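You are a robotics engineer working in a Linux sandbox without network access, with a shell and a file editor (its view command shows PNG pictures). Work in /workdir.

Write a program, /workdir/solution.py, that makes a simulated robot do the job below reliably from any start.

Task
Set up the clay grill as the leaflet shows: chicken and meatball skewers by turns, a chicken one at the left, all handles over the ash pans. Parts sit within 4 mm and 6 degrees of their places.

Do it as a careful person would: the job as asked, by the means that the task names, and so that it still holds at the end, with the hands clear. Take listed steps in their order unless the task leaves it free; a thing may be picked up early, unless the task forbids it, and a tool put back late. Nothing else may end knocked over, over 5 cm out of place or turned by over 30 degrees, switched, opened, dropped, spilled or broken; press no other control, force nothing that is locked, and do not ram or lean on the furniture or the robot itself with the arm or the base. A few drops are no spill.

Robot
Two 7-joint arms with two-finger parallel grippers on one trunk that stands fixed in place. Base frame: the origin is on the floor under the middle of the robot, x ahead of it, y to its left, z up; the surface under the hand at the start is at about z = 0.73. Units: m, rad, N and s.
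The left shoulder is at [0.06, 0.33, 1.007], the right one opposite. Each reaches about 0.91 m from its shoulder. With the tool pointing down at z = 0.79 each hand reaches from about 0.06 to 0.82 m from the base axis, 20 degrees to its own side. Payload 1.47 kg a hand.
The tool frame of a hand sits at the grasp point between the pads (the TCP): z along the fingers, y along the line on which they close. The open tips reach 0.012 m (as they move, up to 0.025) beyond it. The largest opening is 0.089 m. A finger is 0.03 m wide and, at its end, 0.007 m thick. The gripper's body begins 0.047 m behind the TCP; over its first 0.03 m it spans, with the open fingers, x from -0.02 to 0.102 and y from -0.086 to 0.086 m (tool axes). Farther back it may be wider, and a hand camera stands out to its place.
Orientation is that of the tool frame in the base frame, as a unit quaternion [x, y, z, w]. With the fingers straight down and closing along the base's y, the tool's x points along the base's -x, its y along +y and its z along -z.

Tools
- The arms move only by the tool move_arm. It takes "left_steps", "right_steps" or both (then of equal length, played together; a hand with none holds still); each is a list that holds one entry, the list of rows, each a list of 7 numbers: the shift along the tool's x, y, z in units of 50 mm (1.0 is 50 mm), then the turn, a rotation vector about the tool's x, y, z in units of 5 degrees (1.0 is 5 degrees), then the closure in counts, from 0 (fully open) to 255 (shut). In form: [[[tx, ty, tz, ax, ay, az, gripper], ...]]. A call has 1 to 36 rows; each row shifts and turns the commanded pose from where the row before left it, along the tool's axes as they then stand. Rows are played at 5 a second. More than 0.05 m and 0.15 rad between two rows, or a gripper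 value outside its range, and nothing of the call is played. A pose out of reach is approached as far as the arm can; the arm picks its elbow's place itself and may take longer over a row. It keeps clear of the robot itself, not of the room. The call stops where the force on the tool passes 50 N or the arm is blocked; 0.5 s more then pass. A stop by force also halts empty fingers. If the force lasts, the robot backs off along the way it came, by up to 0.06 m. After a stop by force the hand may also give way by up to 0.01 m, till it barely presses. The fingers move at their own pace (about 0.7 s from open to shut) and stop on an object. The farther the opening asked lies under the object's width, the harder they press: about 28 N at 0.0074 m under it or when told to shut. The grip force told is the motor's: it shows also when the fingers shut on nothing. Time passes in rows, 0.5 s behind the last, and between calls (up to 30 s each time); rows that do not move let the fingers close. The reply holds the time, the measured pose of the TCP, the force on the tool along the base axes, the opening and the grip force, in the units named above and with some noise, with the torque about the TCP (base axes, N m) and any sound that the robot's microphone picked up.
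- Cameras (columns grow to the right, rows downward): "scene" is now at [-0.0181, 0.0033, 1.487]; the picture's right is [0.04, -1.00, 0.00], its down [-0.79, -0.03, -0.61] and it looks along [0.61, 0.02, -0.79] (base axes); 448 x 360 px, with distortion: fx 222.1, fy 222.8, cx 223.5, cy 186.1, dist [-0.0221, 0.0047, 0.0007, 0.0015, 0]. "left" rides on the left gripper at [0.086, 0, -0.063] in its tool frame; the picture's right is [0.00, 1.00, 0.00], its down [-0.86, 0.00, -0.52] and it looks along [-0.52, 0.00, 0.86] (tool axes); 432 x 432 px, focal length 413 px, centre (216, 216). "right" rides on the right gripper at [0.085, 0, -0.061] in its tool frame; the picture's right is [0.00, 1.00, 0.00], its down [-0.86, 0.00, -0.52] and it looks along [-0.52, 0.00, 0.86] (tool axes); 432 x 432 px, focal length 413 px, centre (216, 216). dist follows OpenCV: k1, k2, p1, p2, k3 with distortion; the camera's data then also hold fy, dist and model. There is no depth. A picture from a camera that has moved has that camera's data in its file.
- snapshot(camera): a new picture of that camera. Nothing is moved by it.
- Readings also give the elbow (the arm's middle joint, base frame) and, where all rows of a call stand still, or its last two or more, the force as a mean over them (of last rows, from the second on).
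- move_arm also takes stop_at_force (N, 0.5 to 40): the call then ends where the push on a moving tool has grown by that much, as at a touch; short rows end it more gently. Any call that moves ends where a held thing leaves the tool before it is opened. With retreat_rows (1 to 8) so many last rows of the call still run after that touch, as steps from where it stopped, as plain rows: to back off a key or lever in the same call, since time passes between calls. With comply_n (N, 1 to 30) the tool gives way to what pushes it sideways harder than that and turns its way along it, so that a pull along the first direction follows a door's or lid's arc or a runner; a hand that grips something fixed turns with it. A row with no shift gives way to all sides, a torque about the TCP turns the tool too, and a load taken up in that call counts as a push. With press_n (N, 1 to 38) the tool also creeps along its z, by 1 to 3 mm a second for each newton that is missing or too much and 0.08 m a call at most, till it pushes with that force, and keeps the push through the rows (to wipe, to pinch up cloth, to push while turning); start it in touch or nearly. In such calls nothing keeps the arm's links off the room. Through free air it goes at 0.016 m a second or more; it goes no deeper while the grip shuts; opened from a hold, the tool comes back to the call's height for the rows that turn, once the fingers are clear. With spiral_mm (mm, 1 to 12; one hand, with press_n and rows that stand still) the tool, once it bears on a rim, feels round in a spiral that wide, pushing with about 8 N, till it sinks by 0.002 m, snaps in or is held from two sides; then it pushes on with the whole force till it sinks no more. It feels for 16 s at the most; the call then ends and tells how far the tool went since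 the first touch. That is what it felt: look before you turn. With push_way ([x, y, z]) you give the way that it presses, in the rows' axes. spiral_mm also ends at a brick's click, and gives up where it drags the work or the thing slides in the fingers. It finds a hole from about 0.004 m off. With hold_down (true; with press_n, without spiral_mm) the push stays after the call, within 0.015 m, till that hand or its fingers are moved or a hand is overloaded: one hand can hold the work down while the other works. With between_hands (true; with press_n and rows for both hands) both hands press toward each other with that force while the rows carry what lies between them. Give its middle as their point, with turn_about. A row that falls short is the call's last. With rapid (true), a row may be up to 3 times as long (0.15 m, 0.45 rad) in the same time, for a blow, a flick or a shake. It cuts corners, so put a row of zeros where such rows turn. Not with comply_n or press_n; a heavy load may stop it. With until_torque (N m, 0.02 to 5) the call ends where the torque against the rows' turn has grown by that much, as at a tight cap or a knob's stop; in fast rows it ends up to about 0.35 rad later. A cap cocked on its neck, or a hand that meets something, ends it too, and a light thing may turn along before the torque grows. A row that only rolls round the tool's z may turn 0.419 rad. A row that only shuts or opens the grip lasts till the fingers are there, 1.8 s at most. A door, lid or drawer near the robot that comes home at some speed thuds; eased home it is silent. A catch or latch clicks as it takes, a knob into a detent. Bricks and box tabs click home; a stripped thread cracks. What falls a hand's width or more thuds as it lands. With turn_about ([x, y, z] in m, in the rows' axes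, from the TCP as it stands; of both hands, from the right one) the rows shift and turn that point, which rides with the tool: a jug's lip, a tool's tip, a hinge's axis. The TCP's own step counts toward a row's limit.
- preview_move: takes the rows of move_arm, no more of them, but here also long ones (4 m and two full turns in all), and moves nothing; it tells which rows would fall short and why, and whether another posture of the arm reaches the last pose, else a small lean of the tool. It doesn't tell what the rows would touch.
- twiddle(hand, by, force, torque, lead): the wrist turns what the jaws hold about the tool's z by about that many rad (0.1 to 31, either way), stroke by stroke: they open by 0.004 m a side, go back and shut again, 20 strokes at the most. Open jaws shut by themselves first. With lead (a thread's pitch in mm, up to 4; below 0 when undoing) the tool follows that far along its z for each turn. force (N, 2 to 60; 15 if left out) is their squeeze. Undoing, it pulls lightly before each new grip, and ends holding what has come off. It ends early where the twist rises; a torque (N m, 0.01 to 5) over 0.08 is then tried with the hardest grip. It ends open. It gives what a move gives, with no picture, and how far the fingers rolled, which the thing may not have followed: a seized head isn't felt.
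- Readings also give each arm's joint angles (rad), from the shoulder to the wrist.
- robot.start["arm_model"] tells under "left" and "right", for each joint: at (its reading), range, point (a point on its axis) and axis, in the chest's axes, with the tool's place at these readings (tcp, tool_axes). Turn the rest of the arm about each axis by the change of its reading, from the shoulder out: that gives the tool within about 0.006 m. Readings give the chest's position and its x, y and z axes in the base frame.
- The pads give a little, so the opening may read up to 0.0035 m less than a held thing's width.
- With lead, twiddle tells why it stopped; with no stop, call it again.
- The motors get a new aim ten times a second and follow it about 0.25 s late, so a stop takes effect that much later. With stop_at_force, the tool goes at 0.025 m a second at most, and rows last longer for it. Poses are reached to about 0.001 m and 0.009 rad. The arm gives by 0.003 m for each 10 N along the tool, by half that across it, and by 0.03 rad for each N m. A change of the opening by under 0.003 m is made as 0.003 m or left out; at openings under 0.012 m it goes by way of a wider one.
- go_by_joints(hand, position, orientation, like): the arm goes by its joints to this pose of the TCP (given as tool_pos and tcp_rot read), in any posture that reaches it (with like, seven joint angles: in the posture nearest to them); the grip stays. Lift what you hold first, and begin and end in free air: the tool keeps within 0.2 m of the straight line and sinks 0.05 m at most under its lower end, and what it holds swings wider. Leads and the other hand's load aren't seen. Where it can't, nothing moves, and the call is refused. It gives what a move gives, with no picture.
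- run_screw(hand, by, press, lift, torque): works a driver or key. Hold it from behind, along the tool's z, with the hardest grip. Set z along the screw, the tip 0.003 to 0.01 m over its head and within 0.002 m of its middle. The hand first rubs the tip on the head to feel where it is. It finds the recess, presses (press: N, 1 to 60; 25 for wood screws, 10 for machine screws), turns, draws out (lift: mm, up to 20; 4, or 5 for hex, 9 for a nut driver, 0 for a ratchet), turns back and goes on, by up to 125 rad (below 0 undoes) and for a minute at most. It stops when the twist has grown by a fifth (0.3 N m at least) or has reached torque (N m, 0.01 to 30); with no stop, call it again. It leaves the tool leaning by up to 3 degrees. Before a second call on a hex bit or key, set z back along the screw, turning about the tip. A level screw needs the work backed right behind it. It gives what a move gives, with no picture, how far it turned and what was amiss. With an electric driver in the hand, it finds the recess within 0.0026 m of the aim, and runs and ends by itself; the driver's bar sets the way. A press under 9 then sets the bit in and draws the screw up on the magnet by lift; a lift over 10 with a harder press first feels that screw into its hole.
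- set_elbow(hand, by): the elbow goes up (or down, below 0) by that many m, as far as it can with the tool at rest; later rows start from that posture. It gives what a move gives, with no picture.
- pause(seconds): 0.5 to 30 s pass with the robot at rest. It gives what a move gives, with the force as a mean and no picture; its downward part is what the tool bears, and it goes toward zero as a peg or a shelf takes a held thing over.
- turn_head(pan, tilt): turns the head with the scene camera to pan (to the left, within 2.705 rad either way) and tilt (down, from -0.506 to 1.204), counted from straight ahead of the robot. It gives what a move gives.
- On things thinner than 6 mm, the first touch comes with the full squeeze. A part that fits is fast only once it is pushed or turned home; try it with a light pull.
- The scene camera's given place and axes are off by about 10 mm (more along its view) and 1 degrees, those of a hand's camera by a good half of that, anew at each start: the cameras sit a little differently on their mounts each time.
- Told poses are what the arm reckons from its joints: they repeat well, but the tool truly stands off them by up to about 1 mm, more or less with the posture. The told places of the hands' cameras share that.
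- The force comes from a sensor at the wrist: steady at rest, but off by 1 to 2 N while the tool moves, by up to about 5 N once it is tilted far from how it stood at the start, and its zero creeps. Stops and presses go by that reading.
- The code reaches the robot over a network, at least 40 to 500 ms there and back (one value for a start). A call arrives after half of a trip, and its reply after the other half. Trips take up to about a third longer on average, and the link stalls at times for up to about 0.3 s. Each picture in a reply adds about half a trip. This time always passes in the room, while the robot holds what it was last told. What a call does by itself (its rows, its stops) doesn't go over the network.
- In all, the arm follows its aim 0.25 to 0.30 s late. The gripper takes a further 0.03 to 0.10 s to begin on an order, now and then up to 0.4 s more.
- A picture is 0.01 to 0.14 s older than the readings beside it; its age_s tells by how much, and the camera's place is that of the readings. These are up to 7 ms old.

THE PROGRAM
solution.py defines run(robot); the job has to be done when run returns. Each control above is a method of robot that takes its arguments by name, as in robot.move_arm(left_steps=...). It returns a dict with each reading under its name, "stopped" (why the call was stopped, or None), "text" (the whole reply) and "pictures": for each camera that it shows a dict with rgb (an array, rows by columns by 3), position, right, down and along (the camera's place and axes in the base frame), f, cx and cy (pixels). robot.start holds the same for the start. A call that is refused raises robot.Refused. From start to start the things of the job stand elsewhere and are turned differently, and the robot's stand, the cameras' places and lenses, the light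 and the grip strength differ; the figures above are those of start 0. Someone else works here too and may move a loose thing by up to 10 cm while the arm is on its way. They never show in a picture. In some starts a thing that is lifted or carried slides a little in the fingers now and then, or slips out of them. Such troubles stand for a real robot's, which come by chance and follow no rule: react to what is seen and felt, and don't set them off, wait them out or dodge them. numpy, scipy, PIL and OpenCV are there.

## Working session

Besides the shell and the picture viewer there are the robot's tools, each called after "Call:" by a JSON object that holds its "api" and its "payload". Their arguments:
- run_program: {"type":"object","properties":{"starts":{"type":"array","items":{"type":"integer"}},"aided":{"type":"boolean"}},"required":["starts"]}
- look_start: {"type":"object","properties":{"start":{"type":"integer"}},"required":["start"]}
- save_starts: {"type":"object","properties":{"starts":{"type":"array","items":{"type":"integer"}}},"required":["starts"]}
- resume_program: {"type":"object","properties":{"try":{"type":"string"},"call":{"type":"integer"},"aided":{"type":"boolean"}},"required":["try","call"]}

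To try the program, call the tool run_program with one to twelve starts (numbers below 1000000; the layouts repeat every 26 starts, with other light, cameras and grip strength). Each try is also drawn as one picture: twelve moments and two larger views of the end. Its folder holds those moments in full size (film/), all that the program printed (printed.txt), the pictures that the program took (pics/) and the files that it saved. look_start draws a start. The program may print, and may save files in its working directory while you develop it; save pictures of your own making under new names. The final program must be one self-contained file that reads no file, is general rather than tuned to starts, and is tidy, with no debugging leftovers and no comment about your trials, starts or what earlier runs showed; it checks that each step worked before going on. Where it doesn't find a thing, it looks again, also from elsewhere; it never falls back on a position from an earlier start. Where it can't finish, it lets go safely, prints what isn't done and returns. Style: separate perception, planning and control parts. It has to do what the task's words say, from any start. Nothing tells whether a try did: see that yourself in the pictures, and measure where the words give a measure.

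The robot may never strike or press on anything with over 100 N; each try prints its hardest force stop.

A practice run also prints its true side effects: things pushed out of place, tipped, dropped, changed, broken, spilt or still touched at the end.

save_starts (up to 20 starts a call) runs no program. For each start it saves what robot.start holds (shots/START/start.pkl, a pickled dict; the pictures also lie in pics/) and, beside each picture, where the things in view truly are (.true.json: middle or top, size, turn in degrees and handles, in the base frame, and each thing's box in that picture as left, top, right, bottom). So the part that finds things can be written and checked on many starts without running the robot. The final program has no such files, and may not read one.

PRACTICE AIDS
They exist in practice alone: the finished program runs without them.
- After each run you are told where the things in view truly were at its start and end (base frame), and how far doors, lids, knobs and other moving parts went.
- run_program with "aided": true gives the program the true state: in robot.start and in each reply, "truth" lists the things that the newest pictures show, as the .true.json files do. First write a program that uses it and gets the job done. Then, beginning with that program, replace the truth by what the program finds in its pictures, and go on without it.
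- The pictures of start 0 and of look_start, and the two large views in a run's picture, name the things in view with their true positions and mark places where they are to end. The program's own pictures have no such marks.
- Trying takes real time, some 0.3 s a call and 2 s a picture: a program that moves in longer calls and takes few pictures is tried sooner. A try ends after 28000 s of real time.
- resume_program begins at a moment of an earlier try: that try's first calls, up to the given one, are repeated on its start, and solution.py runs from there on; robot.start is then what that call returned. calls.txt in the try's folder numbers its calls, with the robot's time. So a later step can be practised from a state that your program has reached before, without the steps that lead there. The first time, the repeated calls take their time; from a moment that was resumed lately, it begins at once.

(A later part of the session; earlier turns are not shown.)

```bash
cd /workdir; ls; wc -l src/*.py
```

```text
dev
pics
runs
shots
solution.py
src
start0
tmp
  151 src/a_geometry.py
  179 src/b_shapes.py
  350 src/c_perception.py
  434 src/d_planning.py
  167 src/e_control.py
  225 src/f_scout.py
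  262 src/g_job.py
 1768 total
```

```bash
cd /workdir; cat src/g_job.py
```

```text
# ------------------------------------------------------------------------------------------------
# The job
# ------------------------------------------------------------------------------------------------

LOOK_HEIGHT = 45.0
GRIP_PLAYS = ((1.5, 0.5, 1.5, 0.3, 2, 0.3), (8, 0.5, 8, 0.3, 12, 0.3), (3, 1, 3, 4, 4, 4))
MOST_TRIES = 14
MOST_REPAIRS = 6


class Job:
    """Brings the parts to their seats one by one. troubles counts what went wrong at the present seat."""

    def __init__(self, robot):
        self.scout = Scout(robot)
        self.pending = leaflet_steps()
        self.troubles = 0
        self.origin = None
        self.refused = robot.Refused

    @property
    def arm(self):
        return self.scout.arm

    @property
    def wary(self):
        """A fit that is only fair counts as a trouble, until fresh looks have not made it better."""
        return self.troubles < 2

    def plan(self, part, seat):
        """The arm and the transfer that bring the part to its seat, or else nearer to it; or None."""
        arms, grill = self.scout.arms, self.scout.grill.pose
        seat, planners = seat.moved(grill), [arm.planner for arm in arms]
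        stops = [perch.moved(grill) for perch in perches() if part.shape is RAIL and not upright(part.pose)]
        for direct in (True, False):
            options = [(arm, arm.planner.transfer(part, seat) if direct
                        else arm.planner.staging(part, seat, planners, stops)) for arm in arms]
            options = [(arm, transfer, direct) for arm, transfer in options if transfer]
            if options:
                return min(options, key=lambda option: option[1].cost - 0.7 * (option[0] is self.arm))
        return None

    def candidates(self, seat):
        """The loose parts for that seat: first those on the grill, then from its side of the table inward."""
        scout = self.scout
        place = carry(scout.grill.pose @ seat.pose, seat.shape.middle)
        side = 0 if seat.shape in SKEWERS else np.sign(seat.pose[1, 3])

        def merit(thing):
            aside, distance = thing.middle[1] - scout.grill.middle[1], norm(thing.middle - place)
            if scout.on_grill(thing):
                return 2000 - distance
            return (side * aside if side else abs(aside)) - distance / 100

        return sorted(scout.loose(seat.shape), key=merit, reverse=True)

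    def choose(self, favourite, seat):
        """That part or else another one for which there is a plan, and the plan."""
        for part in dict.fromkeys([favourite, *self.candidates(seat)]):
            plan = self.plan(part, seat)
            if plan:
                return part, plan
        return favourite, None

    def shove(self, part):
        """Slides a part that cannot be taken where it lies into the open: from behind, or else from on top."""
        for on_top, arm in product((False, True), self.scout.arms_in_turn()):
            way = None if self.scout.on_grill(part) else arm.planner.shove(part, on_top)
            if way:
                start, end = way
                self.scout.call(arm)
                arm.grip(0)
                arm.travel(shift(z=LOOK_HEIGHT) @ start)
                touched = arm.feel([shift(z=5) @ start, shift(z=-12 if on_top else 0) @ start], 5)
                if on_top and touched:
                    arm.drag((end - start)[:3, 3])
                elif not (on_top or touched):
                    arm.feel([between(start, end, 0.9), end], 6)
                part.pose = shift(*(arm.pose - start)[:2, 3]) @ part.pose
                arm.glide([shift(z=LOOK_HEIGHT) @ between(arm.aim, start, 0.05)], 0.5)
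                return
        raise GiveUp(f"there is no way to take hold of the {part.shape.name}")

    def pick(self, part, pickup, lift):
        """Takes hold of the part and lifts it; false if it lies so far off that the grasp needs a new plan."""
        arm, on_grill = self.arm, self.scout.on_grill(part)
        arm.asked = pickup.opening
        planned = part.pose @ pickup.approach
        arm.travel(shift(*lift) @ planned)
        spread = (4, 4, 0, 0, 0, 2) if part.flat else (2, 2, 1.5, 1.5, 1.5, 1.5)
        fit = locate(part.shape, part.pose, [arm.look()], spread, self.scout.around(part))
        if fit.firm or (fit.fair and not self.wary):
            part.pose = fit.pose
        elif not on_grill:
            raise Trouble("it is not where it was")
        tool = part.pose @ pickup.approach
        if way_length(planned, tool, 3, 2) > 1:
            return False
        out = lift / norm(lift)
        arm.glide([shift(*32 * out) @ tool])
        arm.feel([shift(*5 * out) @ tool, tool], 5)
        arrived = way_length(arm.pose, tool, 2.5, 2) <= 1
        error = step_of(inv(tool) @ arm.pose) * [1, 0, 1, 0, 1, 0]
        if arrived:
            arm.grip(0)
        if not (arrived and pickup.width - 5.5 < arm.opening < pickup.opening - 4):
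            arm.grip(pickup.opening)
            arm.glide([shift(*lift) @ tool])
            raise Trouble("the fingers did not get hold of it" if arrived else "the fingers met something on their way")
        arm.load, arm.load_pose, arm.load_width = part, inv(pickup.hold @ pose_of(error)), arm.opening
        aside = np.zeros(3) if on_grill else arm.planner.sidestep(part, arm.pose, arm.load_width)
        self.origin = shift(*aside) @ arm.pose if part.flat else None
        steps = [aside + 6 * UP, aside + lift] if aside.any() else [lift]
        arm.glide([shift(*step) @ arm.aim for step in steps], 0.3)
        return True

    def take_aim(self, goal):
        """Finds how the load lies in the fingers; returns the goal as the same view shows the grill."""
        arm, scout = self.arm, self.scout
        part, view = arm.load, arm.look()
        guess, fingers = view.tool @ arm.load_pose, view.tool @ shift(z=15)
        fits = [locate(part.shape, guess, [view], GRIP_PLAYS[0], frame=fingers)]
        if not fits[0].firm or fits[0].match < 0.7:
            fits += [locate(part.shape, guess, [view], spread, frame=fingers) for spread in GRIP_PLAYS[1:]]
        fit = max(fits, key=lambda fit: (fit.firm, fit.match))
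        if fit.firm:
            arm.load_pose = inv(view.tool) @ fit.pose
        elif self.wary:
            raise Trouble("it does not lie in the fingers as it should")
        part.pose = view.tool @ arm.load_pose
        blinds = [part] + [thing for thing in scout.things if thing.seat]
        fit = locate(GRILL, scout.grill.pose, [view], (1.2, 1.2, 0, 0, 0, 0.15), blinds)
        if fit.firm:
            return goal.moved(fit.pose @ inv(scout.grill.pose))
        if fit.points > 2 * FEW_POINTS and min(fit.match, fit.weakest) < 0.35 and self.wary:
            raise Trouble("the grill is not where it was")
        return goal

    def put(self, goal):
        """Brings the load to the goal by feel and lets go of it there."""
        arm, on_grill = self.arm, self.scout.on_grill(Thing(goal.shape, goal.pose))
        depth = norm(goal.way_out)
        out = goal.way_out / depth
        for _ in range(3):
            arm.travel(goal.way[0] @ inv(arm.load_pose))
            aimed = self.take_aim(goal) if on_grill else goal
            *way, home = (pose @ inv(arm.load_pose) for pose in aimed.way)
            arm.glide([way[1]], 0.5)
            arm.feel([*way[2:], shift(*-goal.overshoot * out) @ home], goal.push)
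            if (arm.pose - home)[:3, 3] @ out < goal.slack and way_length(arm.pose, home, 20, 10) < 1:
                arm.release(out * min(depth, 62))
                return
            arm.glide([shift(*out * ((way[0] - arm.pose)[:3, 3] @ out)) @ arm.aim], 0.4)
        raise Trouble("it does not go in")

    def set_down(self):
        """Puts the load back where it lay on the table, or else on a free spot."""
        arm, origin, self.origin = self.arm, self.origin, None
        if origin is not None:
            goal = table_seat(arm.load.shape, origin @ arm.load_pose)
        else:
            goal = arm.planner.free_spot(arm.load, arm.load_pose, arm.load_width)
        if goal is None:
            raise GiveUp("there is no free spot on the table")
        self.put(goal)

    def move(self, part, seat, arm, transfer, direct):
        """Carries out a plan; true if the part was let go of in its seat."""
        self.scout.call(arm)
        lift = seat.moved(self.scout.grill.pose).way_out if self.scout.on_grill(part) else UP * LOOK_HEIGHT
        tool = part.pose @ transfer.pickup.approach
        try:
            if not self.pick(part, transfer.pickup, lift):
                return False
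            self.put(transfer.goal)
        except Trouble:
            arm.planner.misses.append(tool)
            raise
        return direct

    def relocate(self, part, seat):
        """Finds the grill and the part anew; returns the part as it now lies, and the views of the grill."""
        scout = self.scout
        if not self.wary:
            self.arm.park()
        views = [scout.inspect()]
        if scout.on_grill(part):
            if scout.sight(part, seat, views):
                return part, views
            views.append(scout.inspect(swing=-30 * self.arm.sign))
            if scout.sight(part, seat, views):
                return part, views
        return scout.seek(part, thorough=not self.wary), views

    def install(self, seat):
        """Brings a part to the seat; returns the views that show it there."""
        self.troubles = 0
        lost = seat.shape in self.scout.missing()
        part = self.scout.lost[seat.shape] if lost else self.candidates(seat)[0]
        # A rail's notches repeat, so a close look cannot tell whether it was shifted lengthwise.
        unsure = lost or self.scout.on_grill(part) or part.shape is RAIL
        for _ in range(MOST_TRIES):
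            try:
                if self.arm.load:
                    self.set_down()
                if unsure:
                    part, views = self.relocate(part, seat)
                    if seat.moved(self.scout.grill.pose).holds(part):
                        part.seat = seat
                        return views
                part, plan = self.choose(part, seat)
                if plan:
                    unsure = self.move(part, seat, *plan)
                else:
                    self.shove(part)
                    unsure = True
            except Trouble as trouble:
                print(f"{seat.name}: {trouble}")
                self.troubles += 1
                unsure = True
        raise GiveUp(f"the {seat.name} does not go into its place")

    def disturbed(self, shape, views):
        """Frees and returns the seats of that shape's layer whose parts the views no longer show in them."""
        scout, seats = self.scout, []
        layer = SKEWERS if shape in SKEWERS else (shape,)
        for part in [thing for thing in scout.things if thing.seat and thing.shape in layer]:
            if not (scout.sight(part, part.seat, views) and part.seat.moved(scout.grill.pose).holds(part)):
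                seats.append(part.seat)
                part.seat = None
        return seats

    def clear_hands(self):
        arm = self.arm
        if arm.load:
            try:
                self.set_down()
            except (Trouble, GiveUp):
                if arm.load:
                    arm.feel([shift(z=TABLE_Z - (arm.pose @ arm.load_pose)[2, 3]) @ arm.aim], 4)
                    arm.release(UP * LOOK_HEIGHT)
        arm.park()

    def run(self):
        try:
            self.scout.take_stock()
            for _ in range(len(self.pending) + MOST_REPAIRS):
                if self.pending:
                    views = self.install(self.pending[0])
                    self.pending[:1] = self.disturbed(self.pending[0].shape, views)
        except (GiveUp, Trouble, self.refused) as reason:
            print(f"Stopped: {reason}.")
        try:
            if self.arm:
                self.clear_hands()
        except (Trouble, self.refused) as reason:
            print(f"The hands may not be clear: {reason}.")
        print(f"Not done: {', '.join(seat.name for seat in self.pending)}." if self.pending else "The grill is set up.")


def run(robot):
    Job(robot).run()
```

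```bash
cd /workdir; cat src/d_planning.py
```

```text
# ------------------------------------------------------------------------------------------------
# Planning
# ------------------------------------------------------------------------------------------------

POINT_DOWN = turn(x=180)
WRIST_NEAREST, WRIST_REACH = 185.0, 643.0
WRIST_BACK, WRIST_ASIDE, WRIST_RADIUS = 247.0, 76.0, 55.0
RELEASE_PLAY = 7.0
SEAT_SHIFT, SEAT_TURN = 3.0, 4.0
SHOVE_LEANS = sorted(product((0, 8, -8, 17, -17, 30, -30), repeat=2), key=norm) + [(0, -42), (42, 0), (-42, 0)]
PAD_POINTS = np.array(list(product(np.linspace(-15.5, 15.5, 32), [0], -np.arange(40))))


@dataclass
class Seat:
    """A part's place, and the poses through which it gets there.

    The first two poses of way are in free air, the last is the place. push is the force that ends
    the way. The arm aims beyond the place by overshoot, and may end short of it by slack.
    """
    name: str
    shape: Shape
    way: list
    push: float
    overshoot: float = 0.7
    slack: float = 2.8

    @property
    def pose(self):
        return self.way[-1]

    @property
    def way_out(self):
        return (self.way[0] - self.pose)[:3, 3]

    def moved(self, before, after=np.eye(4)):
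        return replace(self, way=[before @ pose @ after for pose in self.way])

    def nearest(self, pose):
        """Of the poses in which a part fills this seat, the nearest to that one."""
        return min((self.pose @ same for same in self.shape.alike), key=lambda place: norm(place - pose))

    def holds(self, part):
        middle = shift(*self.shape.middle)
        off = step_of(inv(self.nearest(part.pose) @ middle) @ part.pose @ middle)
        return norm(off[:3]) < SEAT_SHIFT and norm(off[3:]) < SEAT_TURN


def leaflet_steps():
    """The seats in the grill's frame, in the leaflet's order."""
    def seat(name, shape, place, push, *offsets):
        way = [shift(*place) @ pose_of(np.r_[offset, np.zeros(6 - len(offset))]) for offset in (*offsets, ())]
        return Seat(name, shape, way, push)

    def pan(name, side):
        slide = seat(name, PAN, (-75, 67 * side, 36.4), 8, (-148, 0, 0), (-132, 0, 0), (-6, 0, 0))
        return replace(slide, overshoot=2.0)

    def grate(name, side):
        """The front edge goes in first; the walls then guide the grate past the rim and the divider."""
        return seat(name, GRATE, (0, 67 * side, 60), 10, (0, 0, 74), (2.5, -5 * side, 68, 0, -8),
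                    (2.5, -5 * side, 57, 0, -8), (-1, -5 * side, 55, 0, -8), (-1, -5 * side, 42, 0, -8),
                    (0, 0.7 * side, 24), (0, 0.7 * side, 9), (0, 0, 4))

    def rail(name, side):
        """The left end slides along the wall into its pocket, then the right end follows."""
        return seat(name, RAIL, (46 * side, 0, 105), 10, (0, 0, 28), (-3 * side, -17, 21, -2.6),
                    (-3 * side, -17, 9.5, -2.6), (0.8 * side, -17, 9.5, -2.6), (0.8 * side, 0.5, 9.5, -2.6),
                    (0.6 * side, 0.5, 3.5))

    steps = [pan("left ash pan", 1), pan("right ash pan", -1)]
    steps += [grate("right fire grate", -1), grate("left fire grate", 1)]
    lanes = [side * (67 + y) for side in (1, -1) for y in (0, 40.3, -40.3)]
    steps += [seat(f"charcoal stick {i + 1}", COAL, (0, y, 66.8), 5, (0, 0, 62), (0, 0, 22), (0, 0, 5))
              for i, y in enumerate(lanes)]
    steps += [rail("rear rail", 1), rail("front rail", -1)]
    for first, shape in enumerate(SKEWERS):
        steps += [seat(f"{shape.name} in notch {i + 1}", shape, (0, NOTCHES[i], 121 - SKEWER_AXIS), 3,
                       (0, 0, 30), (0, 0, 15), (0, 0, 5)) for i in range(first, 6, 2)]
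    return steps


def perches():
    """Seats on the front rim, in the grill's frame, for a rail that has fallen on its side.

    The hand lies level to stand it there, holds it by the end that juts out, and draws off forward.
    """
    way = ((-70, 0, 10), (0, 0, 10), (0, 0, 5), (0, 0, 0))
    return [Seat("rim", RAIL, [shift(-64, y, 115) @ shift(*offset) for offset in way], 3) for y in (128, -128)]


def table_seat(shape, pose):
    return Seat("free spot", shape, [shift(z=height) @ pose for height in (34, 20, 8, 0)], 4, slack=14)


@dataclass
class Grasp:
    """The tool's pose in a part's frame as it comes and once it holds, and the room between the fingers."""
    approach: np.ndarray
    hold: np.ndarray
    width: float
    span: float
    cost: float


def pinch(cost, width, yaw, tilt, floor, face, along=0.0, front=None, roll=0.0, skew=0.0):
    """A grasp whose fingers reach down to the height floor.

    The patch of the pads between the two heights of face is centred at along, unless front tells
    where their front edge stands. With roll or skew the hand comes turned about the patch, and the
    part lines up with the fingers as they shut.
    """
    lean = turn(y=-tilt) @ POINT_DOWN
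    pad = carry(lean, PAD_POINTS + UP * fingertip(width))
    height = floor - pad[:, 2].min()
    patch_x = pad[(pad[:, 2] + height > face[0]) & (pad[:, 2] + height < face[1]), 0].mean()
    ahead = along - patch_x if front is None else front - pad[:, 0].max()
    hold = turn(z=yaw) @ shift(ahead, 0, height) @ lean
    pivot = turn(z=yaw) @ shift(ahead + patch_x, 0, np.mean(face))
    span = width / np.cos(np.radians(skew)) + 32 * np.tan(np.radians(abs(skew)))
    cost += abs(roll) / 6 + abs(skew) / 6
    return Grasp(pivot @ turn(z=skew) @ turn(x=roll) @ inv(pivot) @ hold, hold, width, span, cost)


def all_grasps():
    pan = [pinch(tilt / 20 + (floor - 2.5) / 2, 16, 0, tilt, floor, (5, 21), front=-4.8)
           for tilt in (10, 15, 20, 25, 30, 40) for floor in (2.5, 7, 11)]
    grate = [pinch(abs(tilt - 10) / 20 + abs(along) / 10 + abs(roll) / 2, 45, 0, tilt, 8.5 + abs(roll) / 2.5,
                   (6, 20), along, roll=roll)
             for tilt in (-15, 0, 10, 18, 25, 32, 40, 48) for along in (0, 10, -10, -20) for roll in (0, 7, -7)]
    # A grate is too wide to line up with the fingers.
    grate = [replace(grasp, hold=grasp.approach) for grasp in grate]
    coal = [pinch(abs(tilt) / 20 + floor / 10, 51.5, 90, tilt, floor, (0, 28))
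            for tilt in (0, 10, -10, 20, -20) for floor in (10, 13, 16)]
    coal += [pinch(1 + abs(tilt) / 20 + abs(along) / 8, 51.5, 90, tilt, 4, (0, 28), along)
             for tilt in (20, -20, 30, -30, 45, -45, 58, -58) for along in (0, -6 * np.sign(tilt))]
    coal += [pinch(abs(tilt) / 30 + (abs(along) + floor) / 10, 33, 0, tilt, floor, (13, 16), along, None, roll, skew)
             for tilt in (-12, 0, 6, 12, 20, 30, 40, 50) for along in (0, 8, -8, 16, -16)
             for roll, floor in ((0, 3), (0, 11), (6, 10), (-6, 10), (12, 8.5), (-12, 8.5))
             for skew in (0, 15, -15, 28, -28) if not skew or (abs(along) < 10 and tilt < 25)]
    rail = [pinch(abs(tilt) / 10 + abs(along) / 12, 12, 90, tilt, 12.5, (0, 22), along, roll=roll)
            for tilt in (0, 8, -8, 16, -16) for along in (0, 44, -44) for roll in (0, 8, -8, 16, -16)]
    fallen = [pinch(abs(tilt) / 10, 22, yaw, tilt, 2.5 + abs(roll) / 3, (0, 12), along, roll=roll)
              for yaw in (90, -90) for tilt in (0, 14, -14) for along in (44, -44) for roll in (0, 8, -8)]
    back = inv(RAIL.rests[1])
    rail += [replace(grasp, approach=back @ grasp.approach, hold=back @ grasp.hold) for grasp in fallen]
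    skewer = [pinch(tilt / 20, 10, 0, tilt, 3 + abs(roll) / 6, (6.6, 10.6), -89, -79 if tilt < 15 else None, roll)
              for tilt in (0, 10, 22, 34, 45) for roll in (0, 7, -7, 14, -14)]
    families = {PAN: pan, GRATE: grate, COAL: coal, RAIL: rail, CHICKEN: skewer, MEATBALLS: skewer}
    return {shape: sorted(grasps, key=lambda grasp: grasp.cost) for shape, grasps in families.items()}


GRASPS = all_grasps()


def stance_of(tool):
    """A tool pose as position, lean about x and y, and yaw. The arm can move straight in these."""
    axis = np.cross(-UP, tool[:3, 2])
    lean = axis / max(norm(axis), 1e-9) * np.degrees(np.arccos(np.clip(-tool[2, 2], -1, 1)))
    return np.r_[tool[:3, 3], lean[:2], yaw_of(turn(*-lean) @ tool)]


def tool_at(stance):
    return pose_of([*stance[:5], 0]) @ turn(z=stance[5]) @ POINT_DOWN


def clearance(solid, pose, things, limit, floor=-2.0):
    """How far the solid at that pose stays from the things, up to the limit; -1 if it is under the floor."""
    points = carry(pose, solid.frame_points)
    low, high = points.min(0) - limit, points.max(0) + limit
    gap = limit if points[:, 2].min() > TABLE_Z + floor else -1.0
    for thing in things:
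        other = thing.shape.solid
        corners = thing.corners
        if gap > 0 and (corners.min(0) < high).all() and (corners.max(0) > low).all():
            gap = min(other.gap_to(carry(inv(thing.pose), points), gap), solid.gap_to(carry(inv(pose), corners), gap))
    return gap


@dataclass
class Pickup:
    """A way to take hold of a thing: the tool's pose in its frame before and after the fingers shut."""
    approach: np.ndarray
    hold: np.ndarray
    width: float
    opening: float
    cost: float


@dataclass
class Transfer:
    pickup: Pickup
    goal: Seat
    cost: float


class Planner:
    """Finds poses and ways that one arm can reach and that keep clear of the things.

    misses holds the tool poses of grasps that led to trouble; other grasps are then preferred.
    """

    def __init__(self, shoulder, things):
        self.shoulder, self.things, self.misses = shoulder, things, []

    def wrist(self, tool):
        axis = tool[:3, 2]
        flange = tool[:3, 3] - WRIST_BACK * axis
        aside = (self.shoulder - flange) - (self.shoulder - flange) @ axis * axis
        return flange + WRIST_ASIDE * aside / max(norm(aside), 1.0)

    def overreach(self, tool):
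        return norm(self.wrist(tool) - self.shoulder) - WRIST_REACH

    def bearing(self, point):
        return np.degrees(np.arctan2(*(point - self.shoulder)[1::-1]))

    def twist(self, tool):
        return abs(stance_of(tool)[5] - self.bearing(tool[:3, 3]))

    def room(self, tool, opening, limit, leave_out=None):
        """The clearance of the hand and the wrist at that pose; -1 if it is out of reach."""
        wrist = self.wrist(tool)
        if not WRIST_NEAREST < norm(wrist - self.shoulder) <= WRIST_REACH or self.twist(tool) > 140:
            return -1.0
        things = [thing for thing in self.things if thing is not leave_out]
        forearm = np.linspace(wrist, wrist + 0.25 * (self.shoulder - wrist), 5)
        gaps = [thing.shape.solid.gap_to(carry(inv(thing.pose), forearm), WRIST_RADIUS + limit) for thing in things]
        gap = min([wrist[2] - TABLE_Z, *gaps]) - WRIST_RADIUS
        return min(gap, clearance(hand_solid(round(opening)), tool, things, limit, floor=1.4))

    def _strain(self, tool, gap):
        return (self.twist(tool) / 100) ** 2 + soft(self.overreach(tool), -25, 0) + 3 * soft(gap, 7, 0) ** 2

    def _passage(self, tool, offset, opening, thing):
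        """The least clearance on the straight way from the tool's pose to that offset."""
        gap = 7.0
        for share in (0, 0.3, 0.6, 1):
            if gap > 0:
                gap = min(gap, self.room(shift(*offset * share) @ tool, opening, gap, thing))
        return gap

    def pickups(self, thing):
        """The best ways to take hold of the thing where it lies, for each width of grasp."""
        found = []
        for grasp, same in product(GRASPS[thing.shape], thing.shape.alike):
            tool = thing.pose @ same @ grasp.approach
            better = sum(pickup.width == grasp.width and pickup.cost < grasp.cost + 1.5 for pickup in found)
            if better >= 16 or tool[2, 2] > -0.45:
                continue
            for play, cost in ((16, 0.0), (8, 0.7), (5, 2.5)):
                gap = self._passage(tool, UP * 45, grasp.span + play, thing)
                if gap > 1.5:
                    cost += grasp.cost + self._strain(tool, gap)
                    cost += 3 * sum(way_length(tool, miss, 8, 9) < 1 for miss in self.misses)
                    found.append(Pickup(same @ grasp.approach, same @ grasp.hold, grasp.width, grasp.span + play, cost))
                if gap > 4 or self.overreach(tool) > 0:
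                    break
        return sorted(found, key=lambda pickup: pickup.cost)

    def transfer(self, thing, seat, pickups=None):
        """The best way to take the thing to the seat in one grasp, or None."""
        best = None
        for pickup in self.pickups(thing) if pickups is None else pickups:
            if best and pickup.cost > best.cost:
                break
            for same in thing.shape.alike:
                tool = seat.pose @ same @ pickup.hold
                gap = self._passage(tool, seat.way_out, pickup.width + RELEASE_PLAY, thing)
                cost = pickup.cost + self._strain(tool, gap)
                if gap > 1.0 and (best is None or cost < best.cost):
                    best = Transfer(pickup, seat.moved(np.eye(4), same), cost)
        return best

    def sidestep(self, thing, tool, width):
        """The level shift, if any, that takes a held thing out from under others before it is lifted."""
        others = [other for other in self.things if other is not thing and other.top > thing.bottom + 8]

        def merit(step):
            moves = [shift(*step + UP * height) for height in range(6, 50, 7)]
            if step.any() and min(self.room(move @ tool, width, 1, thing) for move in moves) < 1:
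                return -np.inf
            return min(clearance(thing.shape.solid, move @ thing.pose, others, 6) for move in moves) - norm(step) / 6

        steps = [turn(z=thing.yaw + heading)[:3, 0] * length for length in (10, 22) for heading in (0, 90, 180, 270)]
        return max([np.zeros(3), *steps], key=merit)

    def free_spots(self, thing, yaw, toward):
        """Poses on the table with room round the thing, the nearest to it and to that point first."""
        others = [other for other in self.things if other is not thing]
        spots = [np.array([x, y, TABLE_Z]) for x in range(390, 730, 30) for y in range(-510, 540, 30)]
        for spot in sorted(spots, key=lambda spot: norm(spot - thing.middle) + norm(spot - toward) / 2):
            pose = shift(*spot) @ turn(z=yaw) @ shift(*-thing.shape.middle[:2])
            if clearance(thing.shape.solid, pose, others, 45) >= 45:
                yield pose

    def free_spot(self, thing, load_pose, width):
        """A seat on the table for the thing that the hand holds."""
        for pose, rest in product(self.free_spots(thing, thing.yaw, self.shoulder), thing.shape.rests):
            if self.room(pose @ rest @ inv(load_pose), width + RELEASE_PLAY, 7, thing) > 1:
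                return table_seat(thing.shape, pose @ rest)
        return None

    def staging(self, thing, seat, finishers, stops=()):
        """A way to put the thing where one of the finishers can take it on: at a stop, or else on the table."""
        pickups = self.pickups(thing)
        others = [other for other in self.things if other is not thing]
        spots = islice(self.free_spots(thing, yaw_of(seat.pose), seat.pose[:3, 3]), 40 if pickups else 0)
        far_first = sorted(stops, key=lambda stop: -norm(stop.pose[:3, 3] - self.shoulder))
        for stop in chain(far_first, (table_seat(thing.shape, pose) for pose in spots)):
            plan = self.transfer(thing, stop, pickups[:8])
            staged = Thing(thing.shape, stop.pose)
            if plan and any(Planner(other.shoulder, others).transfer(staged, seat) for other in finishers):
                return plan
        return None

    def shove(self, thing, on_top):
        """The first and last pose of shut fingers that slide the thing to where it can be taken, or None."""
        ways = [turn(z=thing.yaw + heading)[:3, 0] for heading in range(0, 360, 45 if on_top else 90)]
        slides = [(self._way_to_open(thing, way), way) for way in ways]
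        for distance, forward in sorted(slides, key=lambda slide: slide[0]):
            if distance == np.inf:
                break
            for tool in self._on_top(thing) if on_top else self._behind(thing, forward):
                poses = [shift(*forward * gone) @ tool for gone in np.linspace(0, distance + 4, 5)]
                if all(self._passage(pose, UP * 45, 0, thing) > 1.5 for pose in poses):
                    return tool, poses[-1]
        return None

    def _way_to_open(self, thing, forward):
        """How far the thing has to slide that way before it can be taken."""
        others = [other for other in self.things if other is not thing]
        blocks = [(other, clearance(thing.shape.solid, thing.pose, [other], 2.5) - 0.5)
                  for other in others if other.top > thing.bottom + 1]
        for gone in range(20, 180, 20):
            pose = shift(*forward * gone) @ thing.pose
            if any(clearance(thing.shape.solid, pose, [other], 2) < gap for other, gap in blocks):
                break
            if gone % 40 == 0 and Planner(self.shoulder, others).pickups(Thing(thing.shape, pose)):
                return gone
        return np.inf

    def _behind(self, thing, forward):
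        """Poses of the shut hand with its fingertips just behind the thing, the most central and upright first."""
        aside, height = np.cross(UP, forward), thing.top - thing.bottom
        reach, half_width = (((thing.middle - thing.corners) @ way).max() for way in (forward, aside))
        shares = (0, 0.2, -0.2, 0.5, -0.5, 0.8, -0.8)
        for share, floor, lean, yaw in product(shares, (3, 0.65 * height), SHOVE_LEANS, (0, 90, -90)):
            tool = tool_at([0, 0, 0, *lean, thing.yaw + yaw])
            hand = carry(tool, hand_solid(0).frame_points)
            tip = carry(tool, UP * fingertip(0))
            front = ((hand[hand[:, 2] < hand[:, 2].min() + height - floor] - tip) @ forward).max()
            place = thing.middle - tip - forward * (reach + 4 + front) + aside * share * half_width
            tool = shift(*place[:2], thing.bottom + floor - hand[:, 2].min()) @ tool
            if self.room(tool, 0, 1) > 0:
                yield tool

    def _on_top(self, thing):
        """Poses of the shut hand with its fingertips just over the thing, the most central and upright first."""
        bodies = [carry(thing.pose, body) for body in thing.shape.solid.bodies]
        tops = [body[body[:, 2] > body[:, 2].max() - 3] for body in bodies]
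        points = [point for top in tops for point in (top.mean(0), *(0.6 * top + 0.4 * top.mean(0)))]
        stances = [(*lean, thing.yaw + yaw) for lean in SHOVE_LEANS for yaw in (0, 90, -90)]
        stances += [self.leaning(thing.middle, lean, self.bearing(thing.middle)) for lean in (42, 48, 52, 56)]
        for point, stance in product(sorted(points, key=lambda point: norm(point - thing.middle)), stances):
            tool = tool_at([0, 0, 0, *stance])
            hand = carry(tool, hand_solid(0).corners)
            tool = shift(*point + 2 * UP - hand[hand[:, 2] < hand[:, 2].min() + 1].mean(0)) @ tool
            if self.room(tool, 0, 1) > 0:
                yield tool

    def viewpoint(self, camera, point, distances, stances):
        """A pose from which the camera sees the point; stances are (lean x, lean y, yaw) to try."""
        mount = camera.mount @ camera.error
        leaflets = [inv(thing.pose) for thing in self.things if thing.shape is LEAFLET]
        for stance, distance in product(stances, distances):
            tool = tool_at([0, 0, 0, *stance])
            tool = shift(*point - carry(tool @ mount, UP * distance)) @ tool
            lens = (tool @ mount)[:3, 3]
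            hidden = any(LEAFLET.solid.hides(carry(back, point[None]), carry(back, lens), 0)[0] for back in leaflets)
            if not hidden and self.room(tool, FULL_OPENING, 12) >= 12:
                return tool
        return None

    def leaning(self, point, lean, yaw):
        """The stance with that yaw whose fingers lean away from the shoulder."""
        bearing = np.radians(self.bearing(point))
        return lean * np.sin(bearing), -lean * np.cos(bearing), yaw

    def in_reach(self, tool, spare=0.0):
        """The pose, drawn toward the shoulder as far as is needed to reach it."""
        for _ in range(3):
            inward = (self.shoulder - self.wrist(tool)) * [1, 1, 0]
            tool = shift(*inward / norm(inward) * max(0, self.overreach(tool) + spare)) @ tool
        return tool

    def line(self, start, end, shares):
        first, last = stance_of(start), stance_of(end)
        return [self.in_reach(tool_at(first + (last - first) * share)) for share in shares]

    def route(self, start, goal, opening, load=None, load_pose=None):
        """Corner poses from start to goal. load is a held thing, at load_pose in the tool frame."""
        others = [thing for thing in self.things if thing is not load]

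        def gap(tool):
            hand = self.room(self.in_reach(tool, 0.3), opening, 15, load)
            return min(hand, clearance(load.shape.solid, tool @ load_pose, others, 15)) if load and hand > 0 else hand

        wanted = [np.clip(gap(end) - 1.5, 0.2, 12) for end in (start, goal)]
        best, best_margin = None, -np.inf
        for back, height in product((0, 70), (0, 90, 130, 170, 210, 260, 320)):
            corners = [start, *(self.in_reach(shift(-back, 0, max(0, TABLE_Z + height - end[2, 3])) @ end)
                                for end in (start, goal)), goal]
            margin = np.inf
            for first, last in zip(corners, corners[1:]):
                count = int(way_length(first, last, 14, 5)) + 1
                for tool in self.line(first, last, (np.arange(count) + 0.5) / count):
                    aside = [norm((tool - end)[:2, 3]) + way_length(tool, end, np.inf, 0.5) for end in (start, goal)]
                    margin = min(margin, gap(tool) - min(12, *(w + 0.3 * a for w, a in zip(wanted, aside))))
                    if margin < min(0, best_margin):
                        break
            if margin > best_margin:
                best, best_margin = corners[1:], margin
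            if margin >= 0:
                break
        return best


def way_length(start, end, unit_shift, unit_turn):
    """The way between two tool poses in steps of that shift or that turn, whichever takes more."""
    change = stance_of(end) - stance_of(start)
    return max(norm(change[:3]) / unit_shift, norm(change[3:]) / unit_turn)
```

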